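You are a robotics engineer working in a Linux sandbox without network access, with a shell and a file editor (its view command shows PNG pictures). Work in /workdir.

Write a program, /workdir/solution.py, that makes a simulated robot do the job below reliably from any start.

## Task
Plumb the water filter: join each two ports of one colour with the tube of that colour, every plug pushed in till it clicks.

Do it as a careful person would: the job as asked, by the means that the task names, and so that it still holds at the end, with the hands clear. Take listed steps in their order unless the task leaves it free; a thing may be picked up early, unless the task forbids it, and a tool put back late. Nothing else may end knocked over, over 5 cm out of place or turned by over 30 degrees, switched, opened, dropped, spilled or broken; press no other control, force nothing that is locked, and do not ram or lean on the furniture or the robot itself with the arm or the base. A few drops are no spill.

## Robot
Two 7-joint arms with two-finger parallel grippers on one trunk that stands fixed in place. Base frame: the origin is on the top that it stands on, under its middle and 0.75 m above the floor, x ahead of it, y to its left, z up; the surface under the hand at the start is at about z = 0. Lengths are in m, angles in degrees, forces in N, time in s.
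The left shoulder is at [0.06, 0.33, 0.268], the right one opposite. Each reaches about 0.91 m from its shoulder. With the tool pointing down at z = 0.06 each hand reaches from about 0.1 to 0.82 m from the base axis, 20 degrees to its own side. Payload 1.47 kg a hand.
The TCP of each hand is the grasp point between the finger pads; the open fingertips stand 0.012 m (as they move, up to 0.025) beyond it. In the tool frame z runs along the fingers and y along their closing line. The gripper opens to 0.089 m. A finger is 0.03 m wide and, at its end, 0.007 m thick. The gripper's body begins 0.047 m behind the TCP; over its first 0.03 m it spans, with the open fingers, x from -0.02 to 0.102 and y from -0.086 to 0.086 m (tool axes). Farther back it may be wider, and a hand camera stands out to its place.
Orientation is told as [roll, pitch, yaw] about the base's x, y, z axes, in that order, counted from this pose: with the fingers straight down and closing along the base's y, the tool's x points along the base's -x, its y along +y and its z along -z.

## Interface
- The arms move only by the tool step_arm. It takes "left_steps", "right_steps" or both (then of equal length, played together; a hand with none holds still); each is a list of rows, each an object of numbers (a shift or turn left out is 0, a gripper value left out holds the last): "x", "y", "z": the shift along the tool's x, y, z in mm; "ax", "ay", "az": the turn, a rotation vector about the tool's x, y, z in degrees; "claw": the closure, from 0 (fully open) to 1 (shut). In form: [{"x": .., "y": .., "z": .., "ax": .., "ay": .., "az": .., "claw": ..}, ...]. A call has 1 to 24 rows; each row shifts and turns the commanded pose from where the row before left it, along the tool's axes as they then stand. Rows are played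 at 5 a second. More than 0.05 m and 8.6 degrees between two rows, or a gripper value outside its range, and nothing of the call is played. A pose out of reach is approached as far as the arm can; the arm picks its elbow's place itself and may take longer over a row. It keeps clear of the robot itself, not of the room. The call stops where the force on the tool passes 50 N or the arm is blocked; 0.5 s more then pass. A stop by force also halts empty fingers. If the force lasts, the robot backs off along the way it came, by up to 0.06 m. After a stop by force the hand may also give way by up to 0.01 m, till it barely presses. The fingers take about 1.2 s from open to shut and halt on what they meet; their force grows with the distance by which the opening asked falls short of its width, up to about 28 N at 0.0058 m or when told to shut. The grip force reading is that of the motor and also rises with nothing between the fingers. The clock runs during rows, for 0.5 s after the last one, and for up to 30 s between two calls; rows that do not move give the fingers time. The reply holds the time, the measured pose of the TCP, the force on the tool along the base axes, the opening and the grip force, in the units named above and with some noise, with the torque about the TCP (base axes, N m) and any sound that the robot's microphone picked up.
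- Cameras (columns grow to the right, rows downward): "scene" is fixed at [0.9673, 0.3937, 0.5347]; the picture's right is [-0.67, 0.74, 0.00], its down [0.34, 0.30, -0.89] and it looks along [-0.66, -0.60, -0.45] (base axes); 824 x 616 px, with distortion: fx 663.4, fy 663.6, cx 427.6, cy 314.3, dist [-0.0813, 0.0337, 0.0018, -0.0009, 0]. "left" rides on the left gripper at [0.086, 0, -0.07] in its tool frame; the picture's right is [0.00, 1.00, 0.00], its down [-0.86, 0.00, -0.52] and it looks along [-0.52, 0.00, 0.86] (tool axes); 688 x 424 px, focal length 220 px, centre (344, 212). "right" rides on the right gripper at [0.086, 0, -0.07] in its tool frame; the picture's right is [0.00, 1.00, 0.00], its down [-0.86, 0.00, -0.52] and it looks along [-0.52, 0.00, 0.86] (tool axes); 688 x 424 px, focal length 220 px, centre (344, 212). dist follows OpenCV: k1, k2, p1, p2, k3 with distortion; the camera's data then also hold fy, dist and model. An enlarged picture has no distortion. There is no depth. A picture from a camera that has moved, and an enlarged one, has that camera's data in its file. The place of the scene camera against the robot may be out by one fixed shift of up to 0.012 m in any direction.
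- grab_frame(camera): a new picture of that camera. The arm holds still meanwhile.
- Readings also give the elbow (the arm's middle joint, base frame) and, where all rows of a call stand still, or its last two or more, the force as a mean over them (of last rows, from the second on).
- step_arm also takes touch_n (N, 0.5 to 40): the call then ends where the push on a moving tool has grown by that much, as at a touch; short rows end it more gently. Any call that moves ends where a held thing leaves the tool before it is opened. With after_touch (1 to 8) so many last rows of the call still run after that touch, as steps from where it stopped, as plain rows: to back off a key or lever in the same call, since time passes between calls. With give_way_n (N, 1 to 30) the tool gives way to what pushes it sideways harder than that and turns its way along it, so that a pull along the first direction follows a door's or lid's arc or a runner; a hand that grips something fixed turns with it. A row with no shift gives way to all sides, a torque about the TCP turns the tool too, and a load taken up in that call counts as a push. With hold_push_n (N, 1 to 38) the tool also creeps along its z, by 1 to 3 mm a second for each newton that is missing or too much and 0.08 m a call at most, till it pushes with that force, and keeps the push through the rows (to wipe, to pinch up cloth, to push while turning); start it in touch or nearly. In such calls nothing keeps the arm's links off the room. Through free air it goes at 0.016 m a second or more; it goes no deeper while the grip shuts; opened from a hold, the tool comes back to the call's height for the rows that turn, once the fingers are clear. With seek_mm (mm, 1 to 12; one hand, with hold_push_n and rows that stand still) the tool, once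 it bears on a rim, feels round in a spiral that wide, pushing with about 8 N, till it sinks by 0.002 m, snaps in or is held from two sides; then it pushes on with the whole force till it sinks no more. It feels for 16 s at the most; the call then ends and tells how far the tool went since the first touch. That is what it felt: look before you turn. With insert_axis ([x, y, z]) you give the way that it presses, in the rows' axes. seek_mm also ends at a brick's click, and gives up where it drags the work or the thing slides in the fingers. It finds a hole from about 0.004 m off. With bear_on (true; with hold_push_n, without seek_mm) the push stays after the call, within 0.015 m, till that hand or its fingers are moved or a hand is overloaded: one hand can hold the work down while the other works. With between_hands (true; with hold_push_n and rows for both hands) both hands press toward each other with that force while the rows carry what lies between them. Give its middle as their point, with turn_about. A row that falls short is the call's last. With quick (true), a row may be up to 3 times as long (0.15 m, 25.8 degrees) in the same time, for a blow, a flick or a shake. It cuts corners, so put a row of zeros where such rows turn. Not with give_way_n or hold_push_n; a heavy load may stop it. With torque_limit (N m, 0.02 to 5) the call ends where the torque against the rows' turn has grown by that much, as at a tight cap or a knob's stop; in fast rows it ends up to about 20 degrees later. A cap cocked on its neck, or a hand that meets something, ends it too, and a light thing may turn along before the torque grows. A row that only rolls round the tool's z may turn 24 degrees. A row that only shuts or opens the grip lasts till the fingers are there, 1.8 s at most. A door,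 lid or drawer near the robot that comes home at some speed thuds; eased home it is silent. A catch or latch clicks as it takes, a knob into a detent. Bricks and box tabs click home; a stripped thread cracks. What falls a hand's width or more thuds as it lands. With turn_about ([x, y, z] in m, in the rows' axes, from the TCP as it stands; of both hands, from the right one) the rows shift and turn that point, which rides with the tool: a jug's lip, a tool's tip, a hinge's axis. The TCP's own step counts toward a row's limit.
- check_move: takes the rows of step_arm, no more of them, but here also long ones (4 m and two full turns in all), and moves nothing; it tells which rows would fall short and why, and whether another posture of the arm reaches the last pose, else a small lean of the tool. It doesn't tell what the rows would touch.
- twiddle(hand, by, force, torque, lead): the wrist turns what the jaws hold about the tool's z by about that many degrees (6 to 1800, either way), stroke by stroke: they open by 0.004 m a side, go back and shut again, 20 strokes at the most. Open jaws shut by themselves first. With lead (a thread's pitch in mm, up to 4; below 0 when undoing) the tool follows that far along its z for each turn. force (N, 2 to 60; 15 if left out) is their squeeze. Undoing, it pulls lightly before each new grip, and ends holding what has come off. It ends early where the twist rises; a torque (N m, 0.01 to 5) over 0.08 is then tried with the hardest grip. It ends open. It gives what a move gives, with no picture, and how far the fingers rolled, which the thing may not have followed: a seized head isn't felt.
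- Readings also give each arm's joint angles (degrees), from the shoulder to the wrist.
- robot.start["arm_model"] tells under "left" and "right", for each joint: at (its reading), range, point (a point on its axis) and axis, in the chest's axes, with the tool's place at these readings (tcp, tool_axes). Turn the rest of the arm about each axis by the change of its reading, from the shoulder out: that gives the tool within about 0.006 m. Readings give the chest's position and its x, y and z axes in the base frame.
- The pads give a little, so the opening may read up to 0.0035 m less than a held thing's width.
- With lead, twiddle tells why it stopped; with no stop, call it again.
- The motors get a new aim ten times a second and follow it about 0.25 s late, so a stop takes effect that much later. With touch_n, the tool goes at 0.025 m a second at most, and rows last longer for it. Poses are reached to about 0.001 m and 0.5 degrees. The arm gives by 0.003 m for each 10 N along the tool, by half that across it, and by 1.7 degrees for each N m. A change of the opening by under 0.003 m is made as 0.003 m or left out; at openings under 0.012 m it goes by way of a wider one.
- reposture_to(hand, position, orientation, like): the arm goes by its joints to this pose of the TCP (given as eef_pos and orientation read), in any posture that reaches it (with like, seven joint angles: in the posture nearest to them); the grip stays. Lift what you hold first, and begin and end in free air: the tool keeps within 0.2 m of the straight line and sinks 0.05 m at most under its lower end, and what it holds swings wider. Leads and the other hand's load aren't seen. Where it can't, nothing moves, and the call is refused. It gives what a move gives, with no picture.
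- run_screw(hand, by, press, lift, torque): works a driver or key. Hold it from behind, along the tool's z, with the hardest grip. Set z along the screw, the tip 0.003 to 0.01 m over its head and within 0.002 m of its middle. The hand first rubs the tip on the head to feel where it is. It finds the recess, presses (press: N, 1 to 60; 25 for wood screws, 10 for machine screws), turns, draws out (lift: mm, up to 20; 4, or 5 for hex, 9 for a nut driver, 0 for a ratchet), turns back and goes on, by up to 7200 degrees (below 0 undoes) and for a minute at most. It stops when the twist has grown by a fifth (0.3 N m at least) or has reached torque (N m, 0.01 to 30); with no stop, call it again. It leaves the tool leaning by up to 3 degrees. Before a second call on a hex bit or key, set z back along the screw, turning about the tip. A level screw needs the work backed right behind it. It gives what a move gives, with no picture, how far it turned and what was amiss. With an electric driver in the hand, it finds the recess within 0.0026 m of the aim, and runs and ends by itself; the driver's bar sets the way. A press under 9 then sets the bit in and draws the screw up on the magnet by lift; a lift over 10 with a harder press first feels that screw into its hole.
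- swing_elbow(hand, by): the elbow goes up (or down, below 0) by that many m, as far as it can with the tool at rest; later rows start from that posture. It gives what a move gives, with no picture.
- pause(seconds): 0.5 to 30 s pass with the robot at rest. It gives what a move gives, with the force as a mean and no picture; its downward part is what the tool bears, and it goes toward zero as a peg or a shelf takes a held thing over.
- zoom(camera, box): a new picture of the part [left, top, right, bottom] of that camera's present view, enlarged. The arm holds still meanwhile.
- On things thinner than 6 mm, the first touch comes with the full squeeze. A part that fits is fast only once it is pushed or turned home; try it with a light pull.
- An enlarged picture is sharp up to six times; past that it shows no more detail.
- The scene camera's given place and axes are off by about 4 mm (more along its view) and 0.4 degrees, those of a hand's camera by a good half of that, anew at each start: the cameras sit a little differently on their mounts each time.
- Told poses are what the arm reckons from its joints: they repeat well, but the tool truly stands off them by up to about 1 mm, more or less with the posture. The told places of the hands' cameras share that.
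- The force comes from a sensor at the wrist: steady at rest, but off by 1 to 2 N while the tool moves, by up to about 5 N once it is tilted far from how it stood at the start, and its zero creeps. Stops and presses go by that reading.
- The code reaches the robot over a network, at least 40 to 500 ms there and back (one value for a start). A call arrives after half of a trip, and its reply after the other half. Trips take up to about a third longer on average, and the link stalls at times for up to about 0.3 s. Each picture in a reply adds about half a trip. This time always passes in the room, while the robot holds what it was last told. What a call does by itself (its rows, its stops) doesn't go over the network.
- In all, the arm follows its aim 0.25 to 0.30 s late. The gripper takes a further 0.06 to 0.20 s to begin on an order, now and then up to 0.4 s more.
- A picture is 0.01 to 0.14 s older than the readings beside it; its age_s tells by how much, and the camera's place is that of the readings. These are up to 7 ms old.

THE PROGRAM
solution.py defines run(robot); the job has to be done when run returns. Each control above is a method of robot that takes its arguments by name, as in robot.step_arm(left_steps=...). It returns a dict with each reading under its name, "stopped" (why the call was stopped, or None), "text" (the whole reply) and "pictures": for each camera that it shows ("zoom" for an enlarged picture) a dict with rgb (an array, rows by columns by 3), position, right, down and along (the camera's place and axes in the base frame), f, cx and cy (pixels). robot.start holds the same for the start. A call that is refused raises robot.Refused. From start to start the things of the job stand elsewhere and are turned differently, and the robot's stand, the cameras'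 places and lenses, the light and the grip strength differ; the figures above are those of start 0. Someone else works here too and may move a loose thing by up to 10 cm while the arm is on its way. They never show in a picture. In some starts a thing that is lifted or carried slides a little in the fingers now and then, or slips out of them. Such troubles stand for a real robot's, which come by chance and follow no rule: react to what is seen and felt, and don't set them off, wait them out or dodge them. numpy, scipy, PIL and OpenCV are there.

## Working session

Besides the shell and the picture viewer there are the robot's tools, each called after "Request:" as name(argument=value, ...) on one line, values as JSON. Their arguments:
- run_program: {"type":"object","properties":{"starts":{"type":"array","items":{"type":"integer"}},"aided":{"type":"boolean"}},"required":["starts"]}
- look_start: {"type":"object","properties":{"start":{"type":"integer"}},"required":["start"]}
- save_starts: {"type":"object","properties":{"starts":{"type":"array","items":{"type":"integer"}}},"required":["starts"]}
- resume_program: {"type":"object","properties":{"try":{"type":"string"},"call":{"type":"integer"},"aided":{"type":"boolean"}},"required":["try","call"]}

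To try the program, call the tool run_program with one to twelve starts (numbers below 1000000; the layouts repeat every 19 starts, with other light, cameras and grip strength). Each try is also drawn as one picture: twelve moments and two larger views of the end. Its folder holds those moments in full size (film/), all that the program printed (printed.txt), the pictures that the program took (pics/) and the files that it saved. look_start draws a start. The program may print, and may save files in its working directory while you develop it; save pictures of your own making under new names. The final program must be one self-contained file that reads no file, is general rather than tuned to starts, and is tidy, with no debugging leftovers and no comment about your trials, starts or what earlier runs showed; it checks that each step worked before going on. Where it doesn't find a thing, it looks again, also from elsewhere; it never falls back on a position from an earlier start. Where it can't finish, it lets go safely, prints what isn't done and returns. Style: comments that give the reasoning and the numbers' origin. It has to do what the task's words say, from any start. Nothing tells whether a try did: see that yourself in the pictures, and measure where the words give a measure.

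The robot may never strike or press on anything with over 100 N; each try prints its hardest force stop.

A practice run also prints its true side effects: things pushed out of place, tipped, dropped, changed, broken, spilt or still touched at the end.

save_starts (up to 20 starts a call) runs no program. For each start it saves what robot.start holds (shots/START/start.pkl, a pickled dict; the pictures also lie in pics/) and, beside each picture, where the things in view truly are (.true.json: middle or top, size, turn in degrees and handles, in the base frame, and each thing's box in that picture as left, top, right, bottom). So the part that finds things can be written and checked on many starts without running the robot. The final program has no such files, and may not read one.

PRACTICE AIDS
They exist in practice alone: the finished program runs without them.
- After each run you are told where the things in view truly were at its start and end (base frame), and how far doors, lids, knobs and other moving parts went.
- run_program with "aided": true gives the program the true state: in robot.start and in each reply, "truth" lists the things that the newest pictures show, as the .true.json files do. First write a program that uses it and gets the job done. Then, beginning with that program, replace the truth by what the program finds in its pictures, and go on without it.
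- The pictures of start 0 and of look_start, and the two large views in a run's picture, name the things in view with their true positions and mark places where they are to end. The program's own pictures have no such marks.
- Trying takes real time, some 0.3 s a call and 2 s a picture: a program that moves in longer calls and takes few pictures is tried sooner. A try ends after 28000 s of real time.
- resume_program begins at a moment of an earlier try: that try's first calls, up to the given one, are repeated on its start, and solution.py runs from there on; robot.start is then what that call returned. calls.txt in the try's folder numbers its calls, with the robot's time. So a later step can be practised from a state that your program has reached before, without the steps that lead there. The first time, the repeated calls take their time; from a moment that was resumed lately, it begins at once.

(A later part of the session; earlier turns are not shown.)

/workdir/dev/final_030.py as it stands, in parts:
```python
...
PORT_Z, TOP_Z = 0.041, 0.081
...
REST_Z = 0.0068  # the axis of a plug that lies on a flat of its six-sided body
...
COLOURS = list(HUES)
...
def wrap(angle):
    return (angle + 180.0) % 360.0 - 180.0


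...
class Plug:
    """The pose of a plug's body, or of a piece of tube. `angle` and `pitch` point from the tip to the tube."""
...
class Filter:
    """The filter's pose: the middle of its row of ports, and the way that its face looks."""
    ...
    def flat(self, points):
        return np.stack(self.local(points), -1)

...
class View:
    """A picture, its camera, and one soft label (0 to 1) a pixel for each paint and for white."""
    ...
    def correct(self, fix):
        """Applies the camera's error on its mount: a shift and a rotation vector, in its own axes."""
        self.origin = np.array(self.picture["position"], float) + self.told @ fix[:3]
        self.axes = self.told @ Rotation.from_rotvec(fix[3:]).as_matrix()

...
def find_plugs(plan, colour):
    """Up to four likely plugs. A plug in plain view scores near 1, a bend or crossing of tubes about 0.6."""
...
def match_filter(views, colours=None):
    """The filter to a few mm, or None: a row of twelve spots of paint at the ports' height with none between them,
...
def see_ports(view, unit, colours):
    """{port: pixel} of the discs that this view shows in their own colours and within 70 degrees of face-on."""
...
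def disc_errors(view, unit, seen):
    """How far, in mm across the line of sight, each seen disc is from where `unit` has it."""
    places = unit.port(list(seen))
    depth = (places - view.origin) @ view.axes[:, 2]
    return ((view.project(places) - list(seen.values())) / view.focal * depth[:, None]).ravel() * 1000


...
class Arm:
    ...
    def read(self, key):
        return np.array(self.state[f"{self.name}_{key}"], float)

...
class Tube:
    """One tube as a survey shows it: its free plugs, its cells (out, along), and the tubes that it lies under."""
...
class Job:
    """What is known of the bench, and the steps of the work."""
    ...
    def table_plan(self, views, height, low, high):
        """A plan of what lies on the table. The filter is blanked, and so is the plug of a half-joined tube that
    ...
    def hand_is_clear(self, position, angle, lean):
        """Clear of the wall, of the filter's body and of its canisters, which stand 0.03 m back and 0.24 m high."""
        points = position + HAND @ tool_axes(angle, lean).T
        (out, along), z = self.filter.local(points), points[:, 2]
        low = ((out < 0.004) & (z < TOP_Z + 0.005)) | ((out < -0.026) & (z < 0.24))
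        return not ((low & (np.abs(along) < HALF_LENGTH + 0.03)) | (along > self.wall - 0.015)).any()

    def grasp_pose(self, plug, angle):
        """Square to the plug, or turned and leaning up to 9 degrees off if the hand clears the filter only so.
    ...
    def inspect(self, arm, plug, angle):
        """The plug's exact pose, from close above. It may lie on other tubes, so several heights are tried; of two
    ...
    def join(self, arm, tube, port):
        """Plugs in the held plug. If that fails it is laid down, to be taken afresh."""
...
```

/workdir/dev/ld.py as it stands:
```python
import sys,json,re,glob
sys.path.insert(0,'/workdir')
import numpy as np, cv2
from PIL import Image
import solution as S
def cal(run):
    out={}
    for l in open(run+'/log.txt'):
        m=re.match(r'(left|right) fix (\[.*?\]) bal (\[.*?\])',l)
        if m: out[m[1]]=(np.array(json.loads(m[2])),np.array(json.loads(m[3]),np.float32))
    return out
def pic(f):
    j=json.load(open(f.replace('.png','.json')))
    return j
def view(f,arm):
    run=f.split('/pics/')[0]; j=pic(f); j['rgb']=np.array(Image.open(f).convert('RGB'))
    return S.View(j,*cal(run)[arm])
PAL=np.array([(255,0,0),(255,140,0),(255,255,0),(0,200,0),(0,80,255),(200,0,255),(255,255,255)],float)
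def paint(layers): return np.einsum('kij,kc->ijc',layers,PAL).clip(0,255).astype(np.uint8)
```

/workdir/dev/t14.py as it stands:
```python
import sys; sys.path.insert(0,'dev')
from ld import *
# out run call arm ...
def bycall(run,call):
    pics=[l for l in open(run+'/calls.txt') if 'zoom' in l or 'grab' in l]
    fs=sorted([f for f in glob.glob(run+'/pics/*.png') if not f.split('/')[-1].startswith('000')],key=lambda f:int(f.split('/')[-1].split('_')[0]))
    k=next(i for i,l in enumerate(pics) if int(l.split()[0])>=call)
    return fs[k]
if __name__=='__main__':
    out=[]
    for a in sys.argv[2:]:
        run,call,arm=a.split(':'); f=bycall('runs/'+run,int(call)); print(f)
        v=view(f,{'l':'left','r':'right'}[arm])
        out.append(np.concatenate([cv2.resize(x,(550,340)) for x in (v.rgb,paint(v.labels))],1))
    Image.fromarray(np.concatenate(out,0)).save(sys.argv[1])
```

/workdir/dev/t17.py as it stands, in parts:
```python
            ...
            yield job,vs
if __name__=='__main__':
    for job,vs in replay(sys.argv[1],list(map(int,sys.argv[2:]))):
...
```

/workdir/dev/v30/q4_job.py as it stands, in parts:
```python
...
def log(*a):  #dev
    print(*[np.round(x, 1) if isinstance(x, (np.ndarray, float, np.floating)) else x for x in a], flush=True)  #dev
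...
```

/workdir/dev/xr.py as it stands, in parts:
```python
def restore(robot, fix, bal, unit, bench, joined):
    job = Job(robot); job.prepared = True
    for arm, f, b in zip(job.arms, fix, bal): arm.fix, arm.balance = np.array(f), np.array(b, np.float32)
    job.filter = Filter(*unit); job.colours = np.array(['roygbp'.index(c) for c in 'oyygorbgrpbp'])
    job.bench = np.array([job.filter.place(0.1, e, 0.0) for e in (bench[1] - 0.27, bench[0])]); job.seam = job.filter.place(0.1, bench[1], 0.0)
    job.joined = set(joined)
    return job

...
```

View /tmp/m142.png

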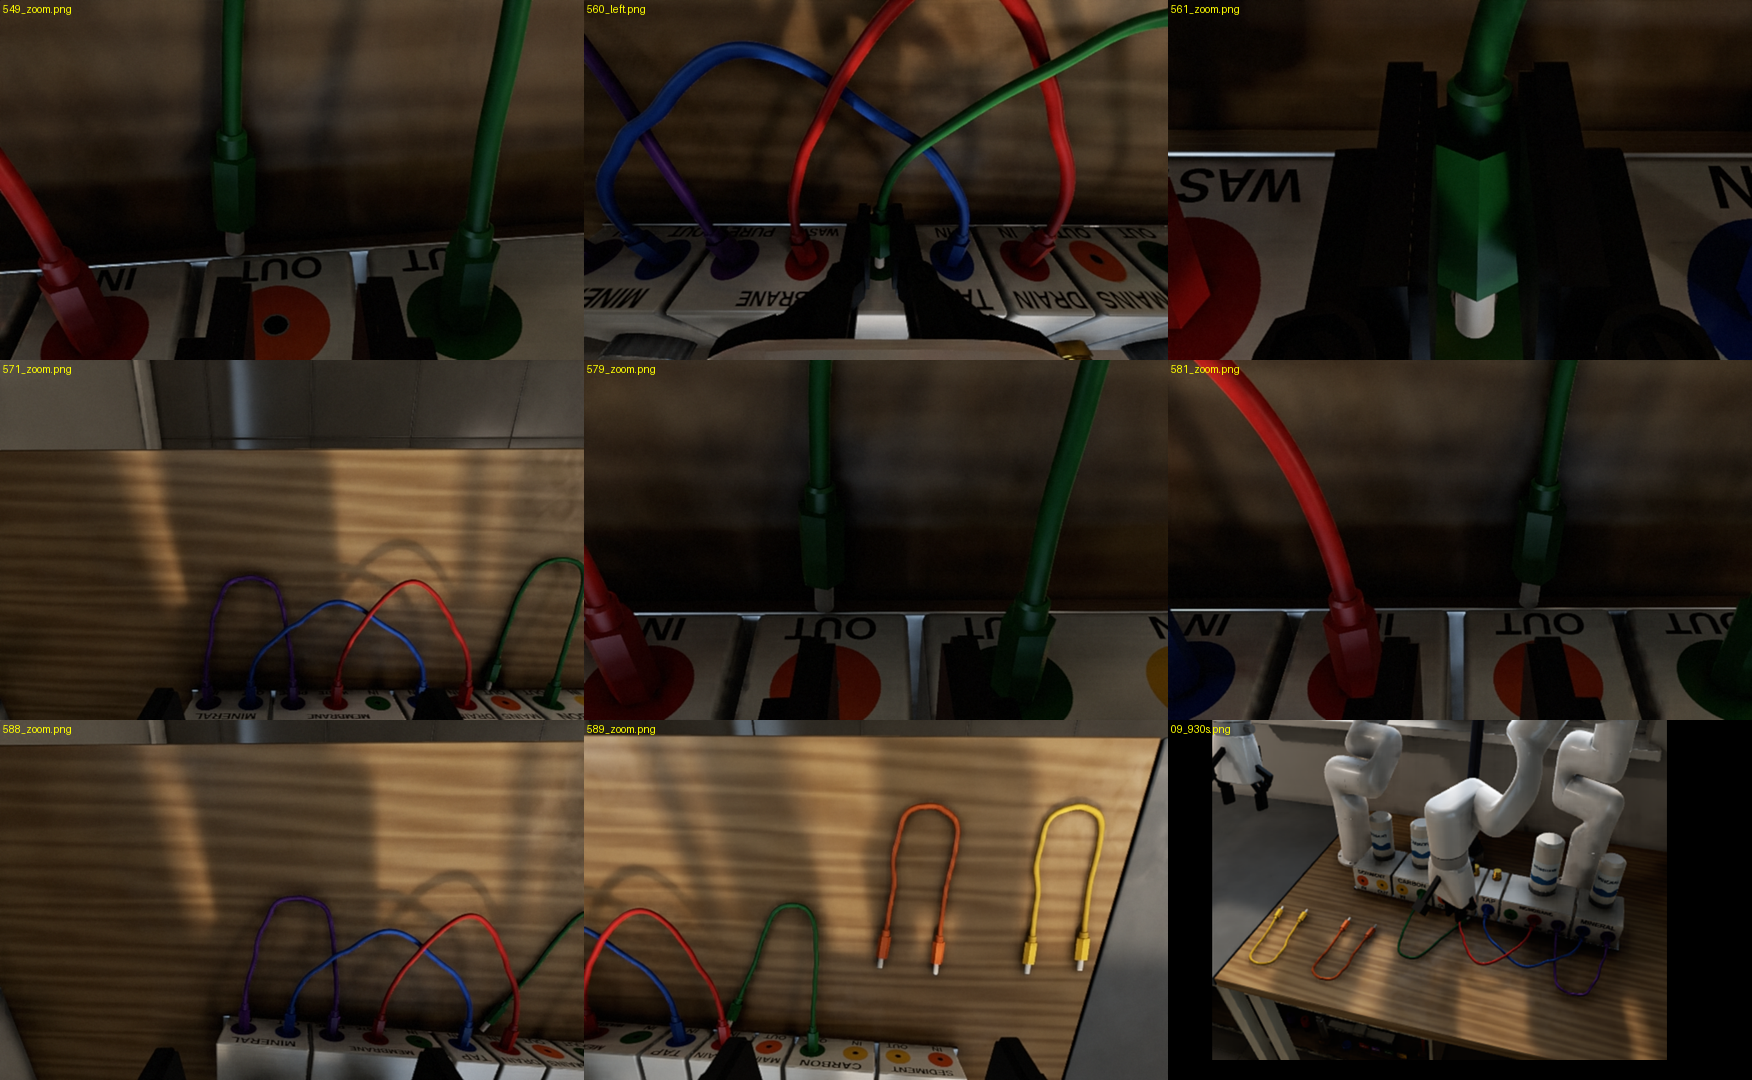

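```bash
cd /workdir; cat > dev/t25.py <<'E'
import sys, json, glob, os, numpy as np
from PIL import Image
from multiprocessing import Pool
exec(open('dev/final_030.py').read())
cols=np.array([["red","orange","yellow","green","blue","purple"].index({'o':'orange','y':'yellow','g':'green','r':'red','b':'blue','p':'purple'}[c]) for c in "oyygorbgrpbp"])
def load(f):
    d=json.load(open(f)); d['rgb']=np.array(Image.open(f[:-5]+'.png').convert('RGB')); return View(d)
def one(pair):
    vs=[load(f) for f in pair]
    u=match_filter(vs,cols)
    if u is None: return None
    sights=[(v,s) for v in vs if (s:=see_ports(v,u,cols))]
    if sights:
        fit=least_squares(lambda p: np.concatenate([disc_errors(v,Filter(*p),s) for v,s in sights]+[[(p[3]-PORT_Z)/0.003]]),[*u.middle[:2],u.angle,PORT_Z],loss='soft_l1',x_scale=[.001,.001,.1,.001])
        return fit.x
    return np.r_[u.middle[:2],u.angle,0]
if __name__=='__main__':
  for run_ in sys.argv[1:]:
    fs=[f for f in sorted(glob.glob(f'runs/{run_}/pics/*_zoom.json'),key=lambda f:int(os.path.basename(f).split('_')[0])) if json.load(open(f))['position'][2]>0.36]
    num=lambda f:int(os.path.basename(f).split('_')[0])
    pairs=[(a,b) for a,b in zip(fs,fs[1:]) if num(b)-num(a)==1 and abs(json.load(open(a))['position'][1]-json.load(open(b))['position'][1])<0.62]
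    with Pool(4) as p: res=p.map(one,pairs)
    print(run_,' '.join(f"{num(a)}:{r[0]*1000:.0f},{r[1]*1000:.0f},{r[2]:.1f}" for (a,b),r in zip(pairs,res) if r is not None))
E
OMP_NUM_THREADS=1 python3 dev/t25.py $(for s in $(seq 112 123); do echo 030_start$s; done)
```

```text
030_start112 5:310,63,-3.6 44:309,63,-3.7 82:309,63,-3.7 107:309,63,-3.6 169:310,63,-3.6 227:310,63,-3.6 275:309,63,-3.5 335:309,63,-3.5 364:309,63,-3.5 423:297,66,-1.7 460:297,66,-1.7 505:297,66,-1.7 562:297,66,-1.6 608:297,66,-1.6 664:297,66,-1.7 686:297,66,-1.7 730:297,66,-1.7 784:297,66,-1.8 836:298,66,-2.0
030_start113 4:288,-3,1.6 44:288,-3,1.5 83:288,-3,1.5 161:288,-3,1.5 219:288,-3,1.6 285:288,-3,1.6 340:288,-3,1.6 370:288,-3,1.6 419:288,-2,1.6 467:288,-2,1.6 522:288,-3,1.6 565:288,-3,1.5 623:288,-3,1.5 668:288,-3,1.5 724:287,-2,1.5 777:288,-3,1.5
030_start114 4:315,-182,2.1 41:315,-183,2.2 74:315,-182,2.1 141:316,-183,2.2 197:316,-183,2.1 247:315,-183,2.1 305:314,-183,1.9 336:314,-183,1.9 384:314,-183,1.9 437:314,-184,1.9 527:314,-183,1.9 582:314,-183,1.9 626:313,-183,1.9 681:314,-184,1.6 731:314,-184,1.7
030_start115 4:303,47,-1.1 44:303,47,-1.0 81:303,47,-0.9 143:303,47,-1.0 197:303,48,-1.0 228:303,48,-1.0 277:303,47,-1.0 332:303,48,-1.0 382:302,48,-0.9 424:303,48,-1.0 480:303,47,-1.0 525:303,48,-1.0 573:303,48,-1.0 624:302,47,-1.0 680:302,47,-1.0 730:302,47,-1.0
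030_start116 4:310,82,2.2 41:310,82,2.2 76:310,82,2.2 141:310,82,2.2 215:310,82,2.3 244:310,82,2.3 274:309,82,2.3 321:309,82,2.3 377:309,82,2.3 405:309,82,2.3 464:309,83,2.3 508:309,82,2.3 563:309,82,2.3 607:310,82,2.3 661:309,82,2.3 703:310,82,2.3 759:310,82,2.3 816:310,82,2.4 854:309,82,2.3
030_start117 5:295,-51,0.2 42:294,-51,0.3 79:294,-51,0.3 155:295,-51,0.3 211:295,-51,0.3 242:295,-51,0.3 290:294,-51,0.4 343:295,-51,0.4 395:294,-51,0.4 436:294,-51,0.4 507:294,-51,0.4 540:294,-51,0.4 583:294,-51,0.4 642:294,-51,0.4 684:294,-51,0.4 739:294,-52,0.4 788:294,-51,0.4
030_start118 4:283,86,0.7 43:283,86,0.7 110:283,87,0.7 166:284,87,0.5 199:283,87,0.6 246:283,87,0.6 299:285,88,0.2 328:284,87,0.6 355:285,88,0.3 412:284,88,0.5 457:284,88,0.6 484:284,88,0.5 541:284,88,0.3 571:283,87,0.8 588:251,79,-4.1 614:251,79,-4.4 660:250,79,-4.3 715:250,79,-4.3 755:250,80,-4.7 808:250,80,-4.7 857:250,80,-4.7
030_start119 6:297,49,-4.4 44:297,49,-4.5 78:297,49,-4.5 164:297,49,-4.5 218:297,49,-4.5 274:297,49,-4.5 318:297,49,-4.6 373:297,49,-4.5 415:296,49,-4.5 472:297,49,-4.5 523:297,49,-4.5 581:297,49,-4.5 623:296,49,-4.6 679:297,49,-4.5 730:297,49,-4.5
030_start120 4:281,93,-3.0 42:281,94,-3.1 77:282,94,-3.1 112:281,93,-3.1 144:281,93,-3.1 203:281,93,-3.1 261:281,94,-3.1 284:281,94,-3.0 332:281,93,-3.1 385:281,93,-3.1 414:281,94,-3.1 470:281,94,-3.1 512:281,94,-3.2 569:281,94,-3.1 611:281,94,-3.1 665:282,93,-3.2 707:281,94,-3.1 759:281,93,-3.1 809:281,93,-3.2
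030_start121 5:320,81,0.7 44:320,82,0.5 80:320,82,0.6 146:320,82,0.5 202:320,82,0.5 233:321,82,0.4 283:320,82,0.4 338:321,82,0.4 394:320,82,0.6 435:320,82,0.5 492:321,82,0.3 534:321,82,0.4 594:322,83,-0.1 635:321,83,0.1 690:321,82,0.3 740:321,82,0.2
030_start122 4:315,70,-1.0 42:315,70,-0.9 80:315,71,-0.9 144:315,71,-0.9 202:315,71,-0.9 232:315,71,-0.9 278:315,71,-0.9 330:315,71,-0.9 358:315,71,-0.9 387:315,71,-0.9 444:315,71,-0.9 487:315,71,-0.9 542:315,71,-0.9 587:315,71,-1.1 643:316,71,-1.1 689:314,71,-1.2 743:314,71,-1.2 795:315,70,-1.1
030_start123 4:299,-78,-3.7 43:299,-78,-3.8 108:299,-78,-3.8 170:299,-78,-3.7 201:299,-78,-3.7 251:299,-78,-3.7 308:299,-78,-3.6 338:299,-78,-3.6 387:299,-78,-3.6 431:299,-78,-3.6 487:299,-78,-3.6 530:299,-78,-3.6 558:299,-78,-3.6 588:299,-78,-3.7 643:299,-78,-3.6 686:299,-78,-3.7 740:299,-78,-3.7 791:299,-78,-3.7
```

```bash
cd /workdir; cat > dev/t26.py <<'E'
import sys, json, glob, os, pickle, numpy as np
from PIL import Image
src=sys.argv[1] if len(sys.argv)>1 else 'dev/final_030.py'
exec(open(src).read())
R='runs/030_start118/pics/'
cols=np.array([COLOURS.index({'o':'orange','y':'yellow','g':'green','r':'red','b':'blue','p':'purple'}[c]) for c in "oyygorbgrpbp"])
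def pic(n):
    f=glob.glob(R+f'{n:03d}_*.json')[0]
    d=json.load(open(f)); d['rgb']=np.array(Image.open(f[:-5]+'.png').convert('RGB')); return d
print(sorted(os.path.basename(f) for f in glob.glob(R+'0[0-3]*.png')))
bal=View(pic(4)).balance
unit=Filter(0.283,0.087,0.7)
ns=sorted(int(os.path.basename(f)[:3]) for f in glob.glob(R+'0[0-2]*_left.png'))[1:5]
sights=[(v,s) for v in (View(pic(n),np.zeros(6),bal) for n in ns) if (s:=see_ports(v,unit,cols))]
def residuals(p):
    errors=[p[4:7]/0.01,p[7:]/0.017,[(p[3]-PORT_Z)/0.003]]
    for view,seen in sights:
        view.correct(p[4:]); errors.append(disc_errors(view,Filter(*p[:4]),seen))
    return np.concatenate(errors)
fit=least_squares(residuals,[*unit.middle[:2],unit.angle,PORT_Z,*np.zeros(6)],loss="soft_l1",f_scale=0.5,x_scale=[0.001,0.001,0.1]+[0.001]*7)
print(ns,np.round(fit.x,4)); fix=fit.x[4:]; unit=Filter(*fit.x[:4])
job=Job.__new__(Job); job.filter=unit; job.colours=cols; job.joined={3,5,6,8,9,10,11}; job.bench=None
job.tubes=[Tube(c,[p for p in range(12) if cols[p]==c],job.joined) for c in range(6)]
for sv,pair in ((542,(549,551)),(572,(579,581))):
    v=View(pic(sv)); plan=job.table_plan([v],REST_Z,v.origin-[0.3,0.31,0],v.origin+[0.17,0.31,0])
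    ps=find_plugs(plan,3); print('survey',[(np.round(unit.flat(p.middle),4),p.angle,round(p.score,2)) for p in ps])
    plug=ps[0]
    views=[View(pic(n),fix,bal) for n in pair]
    job.close_views=lambda *a: views
    f0=fit_plug
    def spy(views,best,u):
        print('  guess',np.round(unit.flat(best.middle),4),round(best.middle[2],4),best.angle,round(best.score,2)); return f0(views,best,u)
    fit_plug=spy
    seen=job.inspect(None,plug,plug.angle); fit_plug=f0
    print('  fit',np.round(unit.flat(seen.middle),4),round(seen.middle[2],4),round(seen.angle,1),round(seen.pitch,1))
    pose=job.grasp_pose(seen,seen.angle); print('  pose',np.round(unit.flat(pose[0]),4),np.round(pose[0][2],4),np.round(pose[1:],1),job.hand_is_clear(*pose))
for n in (549,551,579,581):
    d=pic(n); print(n,d['position'],d['along'],d['right'])
E
python3 dev/t26.py
```

```text
['000_left.png', '000_right.png', '000_scene.png', '001_scene.png', '004_zoom.png', '005_zoom.png', '007_left.png', '010_left.png', '012_left.png', '015_left.png', '018_right.png', '021_right.png', '023_right.png', '026_right.png', '031_zoom.png', '032_zoom.png']
[7, 10, 12, 15] [ 0.2809  0.0868  0.1594  0.0416 -0.0028 -0.0023  0.0026  0.0036 -0.0025
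  0.0008]
survey [(array([ 0.0294, -0.0735]), np.float64(-5.0), 0.93)]
  guess [ 0.0314 -0.0755] 0.0128 -5.0 0.78
  fit [ 0.0301 -0.0751] 0.0083 -7.7 9.7
  pose [ 0.0346 -0.0757] 0.0276 [-5.7 -1. ] True
survey [(array([ 0.0304, -0.0815]), np.float64(-5.0), 0.91)]
  guess [ 0.0304 -0.0855] 0.0128 0.0 0.57
  fit [ 0.0974 -0.0759] 0.0155 20.9 -0.1
  pose [ 0.1033 -0.0737] 0.034 [20.9  4.1] True
549 [0.4184, -0.0189, 0.1573] [-0.6307, 0.0505, -0.7743] [-0.0837, -0.9965, 0.0032]
551 [0.42, 0.0253, 0.1577] [-0.6307, 0.05, -0.7744] [-0.083, -0.9966, 0.0032]
579 [0.4165, -0.0193, 0.1543] [-0.6338, 0.0048, -0.7735] [-0.0031, -1.0, -0.0037]
581 [0.4179, 0.0235, 0.1579] [-0.6339, 0.0047, -0.7734] [-0.0032, -1.0, -0.0035]
```

```bash
cd /workdir; cat > dev/t27.py <<'E'
import re, glob, numpy as np
exec(open('dev/final_030.py').read())
job=Job.__new__(Job); job.filter=Filter(0,0,0); job.bench=np.array([[0.1,-2,0],[0.1,2,0]])
rows=[]
for f in sorted(glob.glob('runs/02[0-9]_start*/log.txt')):
    L=open(f).read().split('\n')
    for i,l in enumerate(L):
        m=re.match(r'>> (stem )?\w d(-?\d+) s(-?\d+) a(-?\d+)',l)
        if m and i+2<len(L):
            c=re.match(r'   close \w d(-?\d+) s(-?\d+) a(-?\d+) q\S+ z (\S+) pitch (\S+)',L[i+2]); s=re.match(r'   score (\S+)',L[i+1])
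            if c:
                a=np.array(list(map(float,m.groups()[1:]))); b=np.array(list(map(float,c.groups())))
                p=Plug(0,np.r_[b[:2],b[3]]/1000,b[2],b[4])
                pose=(job.stem_pose if m.group(1) else job.grasp_pose)(p,p.angle)
                cl=[job.hand_is_clear(pose[0]+job.filter.out*t,*pose[1:]) for t in (0,0.004)]
                rows.append((np.linalg.norm(a[:2]-b[:2]),abs(wrap(a[2]-b[2])),b[3],b[4],float(s.group(1)),cl,f.split('/')[1],l[:40],L[i+3][:30],L[i+4][:30]))
print(len(rows))
for k,n in enumerate(('dist','turn','z','pitch','score')):
    v=np.array([r[k] for r in rows]); print(n,np.round(np.quantile(v,[0,.01,.05,.5,.95,.99,1]),1))
for r in rows:
    if r[0]>9 or r[1]>20 or not r[5][0] or r[4]<65: print(np.round(r[:5],1),*r[5:])
E
python3 dev/t27.py
cat >> dev/t26.py <<'E'
if len(sys.argv)>2:
    tiles=[]
    for n in (549,579,581,597,600):
        v=View(pic(n),fix,bal); tiles.append(np.vstack([np.clip(v.rgb*2.5,0,255),255*np.stack([v.labels[6],v.labels[3],v.labels[6]],-1)])[:,150:560])
        print(n, v.rgb.shape)
    cv2.imwrite('/tmp/m143.png',np.hstack(tiles)[...,::-1].astype(np.uint8))
E
python3 dev/t26.py dev/final_030.py 1 | tail -5
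```

```text
555
dist [0.  0.  0.  1.4 3.6 5.  8.5]
turn [ 0.  0.  0.  1.  3.  4. 32.]
z [ 5.6  5.8  5.9  6.9 10.  12.8 21.8]
pitch [-10.2  -6.2  -2.3   0.1   9.1  11.5  19.3]
score [72.5 86.  90.4 95.8 98.1 98.7 98.9]
[ 7.1 32.   9.   1.2 72.5] [True, True] 029_start111 >> p d238 s284 a-65 q0.94 left cost 0.45    down True [-0.4 -0.7 10.6]  !! a finger came down on somet
549 (424, 688, 3)
579 (424, 688, 3)
581 (424, 688, 3)
597 (424, 688, 3)
600 (424, 688, 3)
```

View /tmp/m143.png

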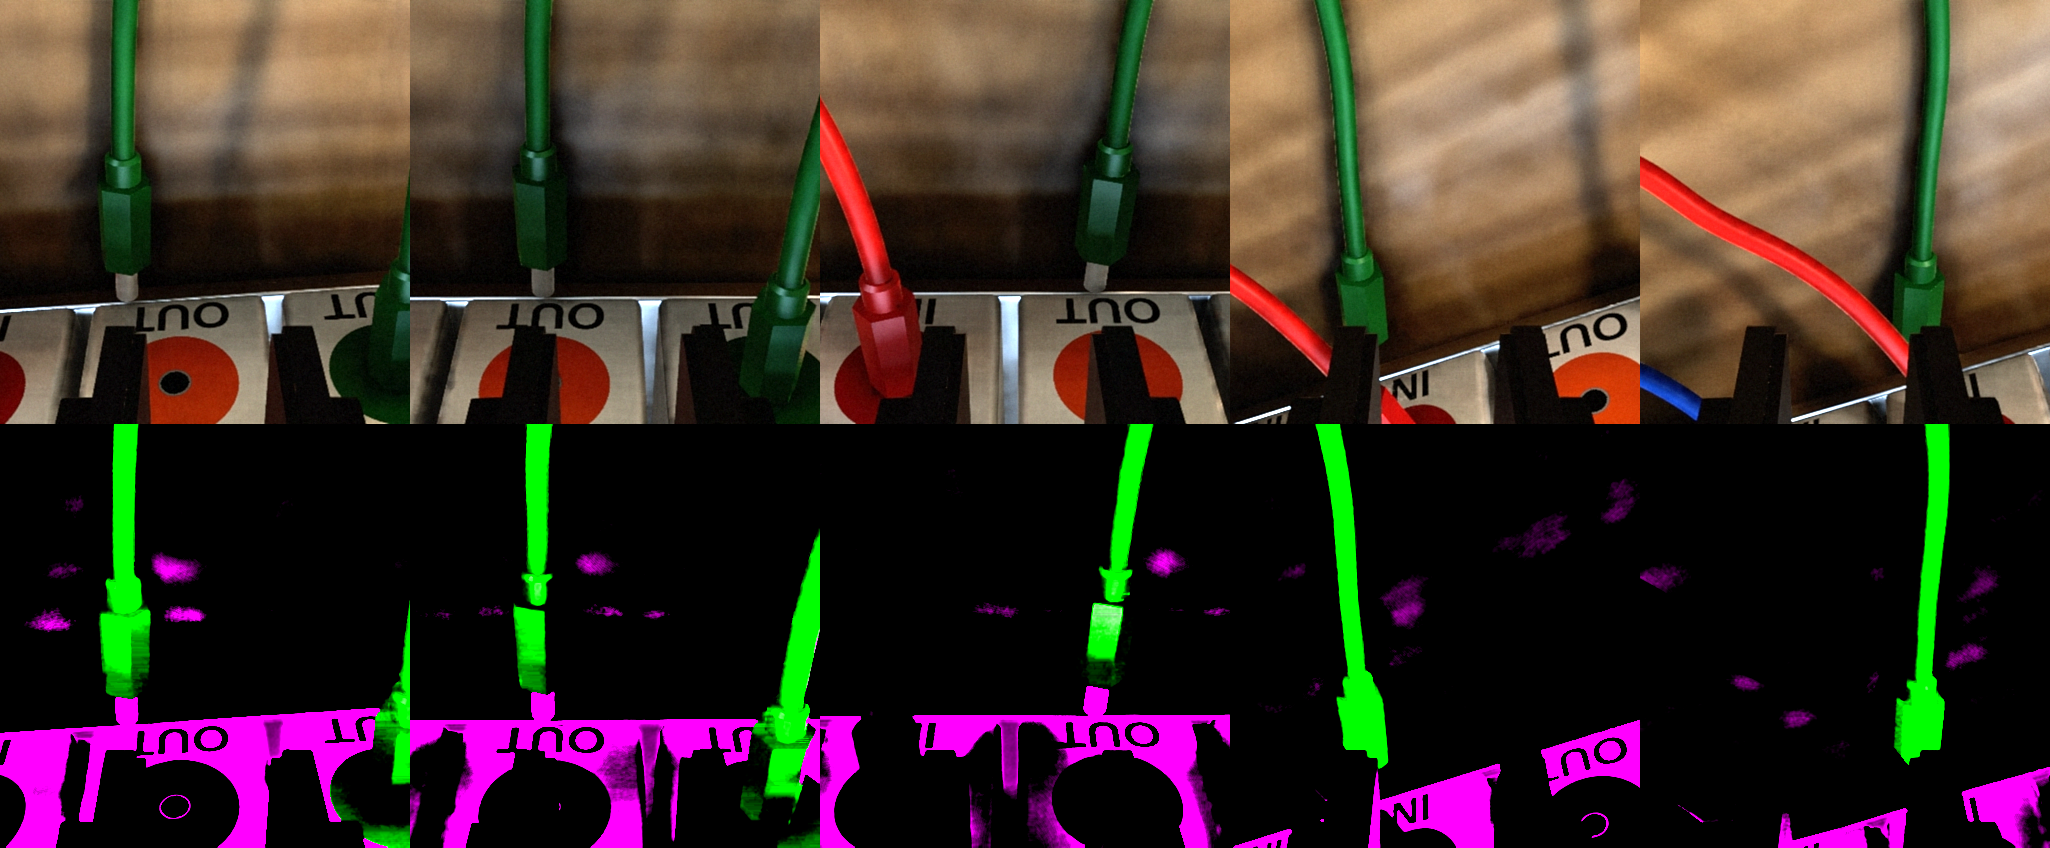

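```bash
cd /workdir; cat > dev/t28.py <<'E'
import sys; sys.argv=sys.argv[:1]
import io, contextlib
with contextlib.redirect_stdout(io.StringIO()): exec(open('dev/t26.py').read())
for n,rows,(c0,c1) in ((579,(200,225,250),(245,320)),(581,(200,225,250),(400,475))):
    v=View(pic(n),fix,bal); rgb=cv2.GaussianBlur(v.rgb.astype(np.float32),(0,0),0.8)*bal
    window=min(2*int(0.015*v.focal[0]/v.origin[2])+3,255)
    light=rgb.max(-1)/(cv2.medianBlur(np.clip(rgb.max(-1),0,255).astype(np.uint8),window)+8.0)
    for r in rows:
        print(n,r,' '.join(f"{rgb[r,c,0]:.0f},{rgb[r,c,1]:.0f},{rgb[r,c,2]:.0f}/l{light[r,c]:.1f}/{v.labels[3][r,c]:.1f}" for c in range(c0,c1,7)))
E
python3 dev/t28.py; head -30 dev/t23.py dev/t22.py dev/t21.py dev/t20.py | cut -c1-200
```

```text
579 200 8,6,4/l0.4/0.0 7,6,4/l0.3/0.0 7,21,11/l1.1/1.0 7,21,12/l1.2/1.0 7,22,13/l1.3/1.0 7,23,15/l1.4/1.0 2,7,2/l0.4/0.0 2,8,2/l0.5/0.0 1,7,1/l0.4/0.0 2,2,1/l0.1/0.0 3,2,2/l0.2/0.0
579 225 3,3,2/l0.2/0.0 3,3,2/l0.2/0.0 6,17,6/l1.1/0.7 5,19,9/l1.3/0.9 5,19,9/l1.3/1.0 5,18,8/l1.3/0.9 2,8,3/l0.6/0.0 1,8,1/l0.5/0.0 2,8,2/l0.5/0.0 1,2,1/l0.1/0.0 2,1,0/l0.1/0.0
579 250 3,2,1/l0.2/0.0 3,2,2/l0.2/0.0 8,16,5/l1.1/0.6 4,16,5/l1.1/0.6 3,15,3/l1.1/0.6 4,15,5/l1.0/0.5 1,8,2/l0.6/0.0 2,9,3/l0.6/0.0 2,8,2/l0.6/0.0 1,1,1/l0.1/0.0 3,2,1/l0.2/0.0
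581 200 3,2,2/l0.1/0.0 3,3,2/l0.2/0.0 2,9,1/l0.5/0.0 13,26,22/l1.5/1.0 15,31,28/l1.7/1.0 16,32,30/l1.8/1.0 18,34,32/l1.9/1.0 15,30,27/l1.7/1.0 3,10,3/l0.6/0.0 3,10,4/l0.5/0.0 3,3,2/l0.2/0.0
581 225 2,1,1/l0.1/0.0 3,7,2/l0.4/0.0 2,9,2/l0.5/0.0 9,22,16/l1.5/1.0 10,24,18/l1.6/1.0 9,23,18/l1.5/1.0 10,25,19/l1.7/1.0 2,9,4/l0.6/0.0 2,10,3/l0.6/0.0 2,3,1/l0.1/0.0 3,2,1/l0.2/0.0
581 250 3,2,1/l0.2/0.0 2,5,1/l0.3/0.0 2,10,2/l0.6/0.0 3,12,4/l0.8/0.2 3,10,3/l0.7/0.1 4,10,3/l0.7/0.1 3,12,4/l0.8/0.2 3,11,4/l0.7/0.1 3,6,2/l0.4/0.0 4,3,2/l0.2/0.0 5,3,2/l0.3/0.0
==> dev/t23.py <==
import sys,pickle,os; sys.path.insert(0,'dev')
from t17 import *
if not os.path.exists('/tmp/parts2.pkl'):
  out=[]
  for run in sorted(glob.glob('runs/022*')):
    T=open(run+'/log.txt').read()
    parts={}
    for m in re.finditer(r'FAILED (part|deaf)\n(?:.*\n)*?t=(\d+) call.*\n(?:.*\n)*?>> recheck (\d+)',T): parts[int(m[2])]=(m[1],int(m[3]))
    for job,vs in replay(run):
        t=job.state['clock']; u=job.filter
        for port in sorted(job.joined|({parts[t][1]} if t in parts else set())):
            a,b=np.meshgrid(np.arange(-10,30,1)/1000,np.arange(-10,11,1)/1000,indexing='ij')
            pts=u.port(port)+a[...,None]*u.out+b[...,None]*u.along+S.UP*.003
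            out.append((run[-2:],t,port,parts[t][0] if t in parts and port==parts[t][1] else 'home',[(v.sample(pts)*v.balance,u.local(v.origin)[1]-S.port_along(port),S.plug_in_port(v,u,port,job.colour
  pickle.dump(out,open('/tmp/parts2.pkl','wb'))
out=pickle.load(open('/tmp/parts2.pkl','rb'))
def score(im):
    im=cv2.GaussianBlur(im,(0,0),1.0); s=(im.max(-1)-im.min(-1))/(im.max(-1)+1)
    return s[9:16,8:13].min()/(np.median(s[4:9,5:16])+1e-3), np.median(s[4:9,5:16])
R=[]
for run,t,port,kind,vs in out:
    sc=[score(v[0]) for v in vs]
    ok=[s[0] for s,v in zip(sc,vs) if v[2]>.5 and abs(v[1])<.2 and v[3][4:9,5:16].mean()>.7]
    R.append((kind=='part',max(ok) if ok else -1,run,t,port,[round(float(x),2) for x in ok]))
print('part',sorted(round(float(r[1]),2) for r in R if r[0]))
H=sorted(r[1:] for r in R if not r[0]); print(len(H),'unseen',sum(h[0]<0 for h in H)); 
for h in [h for h in H if h[0]>=0][:14]: print(h)
print([h[1:4] for h in H if h[0]<0][:30])

==> dev/t22.py <==
import re,glob,sys
import numpy as np
R=[]
for f in sorted(sum([glob.glob(f'runs/{r}*/log.txt') for r in sys.argv[1:]],[])):
    close=None; pend=None
    for l in open(f):
        m=re.match(r'   close (\w) d(\S+) s(\S+) a(\S+) q\S+ z (\S+) pitch (\S+)',l)
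        if m: close=m.groups(); first=True
        if l.startswith('>> recheck'): close=None
        m=re.match(r'   in hand \[(.*?)\] tip moved \[(.*?)\] match (\d+)',l)
        if m: mv=[float(x) for x in m[2].split()]
        if l.startswith('   push') and close and first:
            first=False
            tr=[tuple(map(float,x)) for x in re.findall(r'(-?[\d.]+):(-?\d+)',l)]
            pend=tr if '*' in l and 'deaf' not in l and 'fake' not in l else None
        m=re.match(r'   offset \[(.*?)\]',l)
        if m and pend:
            o=[float(x) for x in m[1].split()]
            R.append([float(close[1]),float(close[4]),float(close[5]),mv[0],mv[2],pend[-1][0],o[2],max(x[1] for x in pend)]); pend=None
R=np.array(R); print(len(R))

for i,j,t,edges in [(3,5,'shift out vs click depth',[-9,-1.5,-.8,-.3,.3,.8,1.2,9]),(4,6,'shift z vs offset z',[-9,-.85,-.5,-.2,.2,.6,1.1,9]),(4,7,'shift z vs force',[-9,-.85,-.5,-.2,.2,.6,1.1,9]),(1,4
    print(t,np.round(np.polyfit(R[:,i],R[:,j],1),2),' | '.join('%.1f: %.1f+-%.1f (%d)'%(R[m,i].mean(),R[m,j].mean(),R[m,j].std(),m.sum()) for a,b in zip(edges,edges[1:]) if (m:=(R[:,i]>a)&(R[:,i]<=b))

==> dev/t21.py <==
import re,glob,sys
import numpy as np
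rows=[]
for f in sorted(sum([glob.glob(f'runs/{r}*/log.txt') for r in sys.argv[1:]],[])):
    close=None
    for l in open(f):
        m=re.match(r'   close (\w) d(\S+) s(\S+) a(\S+) q\S+ z (\S+) pitch (\S+)',l)
        if m: close=m.groups(); first=True
        if l.startswith('>> recheck'): close=None
        m=re.match(r'   gap (\S+) held \[(.*?)\]',l)
        if m: gap,held=float(m[1]),[float(x) for x in m[2].split()]
        m=re.match(r'   in hand \[(.*?)\] tip moved \[(.*?)\] match (\d+)',l)
        if m: mv=[float(x) for x in m[2].split()]
        if l.startswith('   push') and close and first:
            first=False
            tr=[tuple(map(float,x)) for x in re.findall(r'(-?[\d.]+):(-?\d+)',l)]
            rows.append((f[5:16],close,gap,held,mv,'FAILED' in l,tr))
print(len(rows),'first pushes; failed',sum(r[5] for r in rows))
for r in rows:
    if r[5] or np.hypot(r[4][0],r[4][2])>1.3 or r[6][-1][1]>20 or max(x[1] for x in r[6])>20:
        print(r[0],'d%s a%s z%s p%s'%(r[1][1],r[1][3],r[1][4],r[1][5]),r[2],r[3][0],r[3][2],r[4],'FAIL' if r[5] else 'ok',' '.join('%.1f:%d'%x for x in r[6][:3]),'..',' '.join('%.1f:%d'%x for x in r[6
near=[r for r in rows if float(r[1][1])<36]
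print('near',len(near),sum(r[5] for r in near))
for r in near: print('  ',r[0],'d%s a%s z%s p%s'%(r[1][1],r[1][3],r[1][4],r[1][5]),r[2],r[3][0],r[3][2],r[4],'FAIL' if r[5] else 'ok')

==> dev/t20.py <==
# survey regression: logged lines vs the present code
import sys,io,contextlib; sys.path.insert(0,'dev')
from t17 import *
def parse(lines):
    o={}
    for l in lines:
        m=re.match(r'\s+([a-z]+) (\d+) under (\w*) \|',l)
        if m: o[m[1]]=(int(m[2]),m[3],sorted([tuple(map(float,x)) for x in re.findall(r' d(\S+) s(\S+) a(\S+) q(\S+) c(\S+)/(\S+)',l)],key=lambda x:x[1]))
    return o
for run in sys.argv[1:]:
    T=open(run+'/log.txt').read(); R=[];Q=[]
    for job,vs in replay(run):
        t=job.state['clock']; old=parse(T.split(f't={t} call')[1].split('\n')[1:7])
        b=io.StringIO()
        with contextlib.redirect_stdout(b): job.survey()
        new=parse(b.getvalue().split('\n'))
        for c in old:
            if c not in new: continue
            a,n=old[c],new[c]; R.append(n[0]/max(a[0],1))
            if len(a[2])==len(n[2]): Q+=[(y[3]-x[3],y[4]-x[4]) for x,y in zip(a[2],n[2])]
            if len(a[2])>len(n[2]) or R[-1]<.75 or a[1]!=n[1] or any(abs(x[4]-y[4])>.1 or abs(x[3]-y[3])>.08 for x,y in zip(a[2],n[2]) if len(a[2])==len(n[2])): print('  ',t,c,a,'->',n)
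    print(run,'cells',np.round([np.min(R),np.mean(R)],2).tolist(),'dq,dc',np.round(np.mean(Q,0),3).tolist(),flush=True)
```

```bash
cd /workdir; cat dev/t17.py; echo ------; cat dev/t18.py; echo ------; cat dev/t19.py; nproc; python3 - <<'E'
import glob,json,numpy as np
from PIL import Image
import collections
R=collections.defaultdict(list)
for f in glob.glob('runs/030_*/pics/*.json')+glob.glob('runs/028_*/pics/*.json'):
    d=json.load(open(f)); z=d['position'][2]
    kind=('zoom%d'%d['f'] if 'zoom' in f else 'full' if 'scene' not in f else 'scene')
    im=np.array(Image.open(f[:-5]+'.png').convert('RGB'))[::4,::4].max(-1)
    R[kind].append((np.median(im),f))
for k,v in R.items():
    v.sort(); print(k,len(v),np.quantile([x[0] for x in v],[0,.01,.05,.25,.5,.95]),[x[1][5:] for x in v[:3]])
E
```

```text
# replays surveys offline: run t...
import sys; sys.path.insert(0,'dev')
from ld import *
import t14, types
np.set_printoptions(precision=1,suppress=True,linewidth=200)
def replay(run,times=None):
    joined=set()
    for l in open(run+'/log.txt'):
        m=re.match(r'   filter \[(.*?)\] (\S+) \[\d+, \d+\]',l)
        if m: x=[float(t) for t in m[1].split()]; u=(x[0]/1000,x[1]/1000,float(m[2]))
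        m=re.match(r'(?:   HOME|>> recheck) (\d+)',l)
        if m: joined.add(int(m[1]))
        m=re.match(r't=(\d+) call (\d+)',l)
        if m and (times is None or int(m[1]) in times):
            zs=[int(c.split()[0]) for c in open(run+'/calls.txt') if 'zoom' in c and int(c.split()[0])<=int(m[2])][-4:]
            vs=[view(t14.bycall(run,c),a) for c,a in zip(zs,('left','right')*2)]
            job=S.Job.__new__(S.Job); job.filter=S.Filter(*u); job.tubes=[]; job.joined=set(joined); job.checked=set(); job.unsure=set()
            job.colours=np.array(['roygbp'.index(c) for c in 'oyygorbgrpbp']); job.arms=[]; job.state={'clock':int(m[1])}; job.robot=None
            job.look_down=lambda a: vs[:2] if a<0.2 else vs[2:]
            yield job,vs
if __name__=='__main__':
    for job,vs in replay(sys.argv[1],list(map(int,sys.argv[2:]))):
        job.survey()
        print([(S.COLOURS[t.colour][0],t.free_end()*1000) for t in job.tubes if t.open])
------
import pickle,glob,numpy as np,sys
from scipy.spatial.transform import Rotation as R
from scipy.optimize import least_squares
np.set_printoptions(precision=1,suppress=True,linewidth=200)
s=pickle.load(open(sorted(glob.glob('/workdir/shots/*/start.pkl'))[0],'rb'))
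def fk(q,arm='left'):
    m=s['arm_model'][arm]; P=np.array(m['point'],float); A=np.array(m['axis'],float); tcp=np.array(m['tcp'],float); T=np.array(m['tool_axes'],float).T
    for i in range(7):
        r=R.from_rotvec(A[i]/np.linalg.norm(A[i])*np.radians(q[i]-m['at'][i])).as_matrix()
        P[i+1:]=(P[i+1:]-P[i])@r.T+P[i]; A[i+1:]=A[i+1:]@r.T; tcp=r@(tcp-P[i])+P[i]; T=r@T
    return tcp+[0,0,.268],T,P+[0,0,.268],A
def err(q,p,T,arm): 
    a,b,_,_=fk(q,arm); return np.r_[(a-p)*1000,R.from_matrix(b@T.T).as_rotvec()*300]
def nearest(like,p,T,arm='left'):
    return least_squares(lambda q:np.r_[10*err(q,p,T,arm),q-like],like).x
def track(q,p,T,arm='left',n=20):
    p0=fk(q,arm)[0]
    for k in np.linspace(0,1,n+1)[1:]: q=nearest(q,p0+(p-p0)*k,T,arm)
    return q
if __name__=='__main__':
    q0=np.array([11.6,-16.6,26.8,124.1,1.,63.1,40.6]); p,T,P,A=fk(q0); print(p*1000,P[3]*1000)
    b=-np.degrees(np.arctan2(p[1]-.33,p[0]-.06)); print('bearing',b)
    for last in (b+3.2,-(b+3.2)):
        print(nearest(np.array([b,0,0,124.1,0,90,last]),p,T))
    q1=np.array([56.8,-15.2,-13.7,124.,-11.8,64.,51.])
    for y in (0.1,0.2,0.28):
        q=track(q1,np.array([.41,y,.29]),T); _,_,P,A=fk(q); print(y,q,P[3]*1000,A[3]*100)
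        q=track(q0,np.array([.41,y,.29]),T); _,_,P,A=fk(q); print('  no reset',q,P[3]*1000,A[3]*100)
------
import re,glob,sys
for d in sorted(glob.glob('runs/02[12]_start*')):
    L=open(d+'/log.txt').read().split('\n'); cur=None
    for i,l in enumerate(L):
        m=re.match(r'>> (\w) d(\S+) s(\S+) a(\S+) q\S+ (\w+) cost \S+ to (\d+)$',l)
        if m: cur=m
        k=re.match(r'\s+landing (\S+) (\S+) crowd (\S+)',l)
        if k:
            port=int(cur[6]); pa=(port-5.5)*58
            nxt=next((x for x in L[i:] if re.match(r'\s+'+cur[1]+r'[a-z]+ \d+ under',x)),'')
            seg=L[i:i+14]
            if port in (3,7) or len(sys.argv)>1: print(d[5:],cur[1],port,cur[5][0],'want',k[1],round(float(k[2])-pa),'crowd',k[3][:3],'got',[(int(a),round(int(b)-pa),int(c),r) for a,b,c,r in re.findall(r' d(\S+) s(\S+) a(\S+) \S+ \S+ r(\S+)',nxt)], 'from',cur[2],cur[3],cur[4])
2
zoom337 1672 [ 48.  57.  65.  83.  99. 157.] ['030_start112/pics/667_zoom.json', '030_start112/pics/689_zoom.json', '030_start112/pics/787_zoom.json']
zoom656 732 [ 34.    43.31  55.    72.75  90.   150.  ] ['030_start118/pics/579_zoom.json', '030_start118/pics/581_zoom.json', '030_start112/pics/095_zoom.json']
zoom503 48 [ 53.    53.    56.1   74.75  90.   145.3 ] ['030_start118/pics/863_zoom.json', '030_start120/pics/816_zoom.json', '030_start112/pics/842_zoom.json']
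full 824 [ 33.  41.  54.  72.  86. 139.] ['028_start94/pics/279_left.json', '028_start94/pics/363_right.json', '028_start94/pics/172_left.json']
zoom931 295 [14.  16.  20.7 27.  35.  64. ] ['030_start118/pics/272_zoom.json', '030_start120/pics/358_zoom.json', '030_start112/pics/302_zoom.json']
scene 48 [ 64.    64.    64.35  84.25  90.   130.  ] ['028_start94/pics/001_scene.json', '030_start118/pics/000_scene.json', '030_start118/pics/001_scene.json']
```

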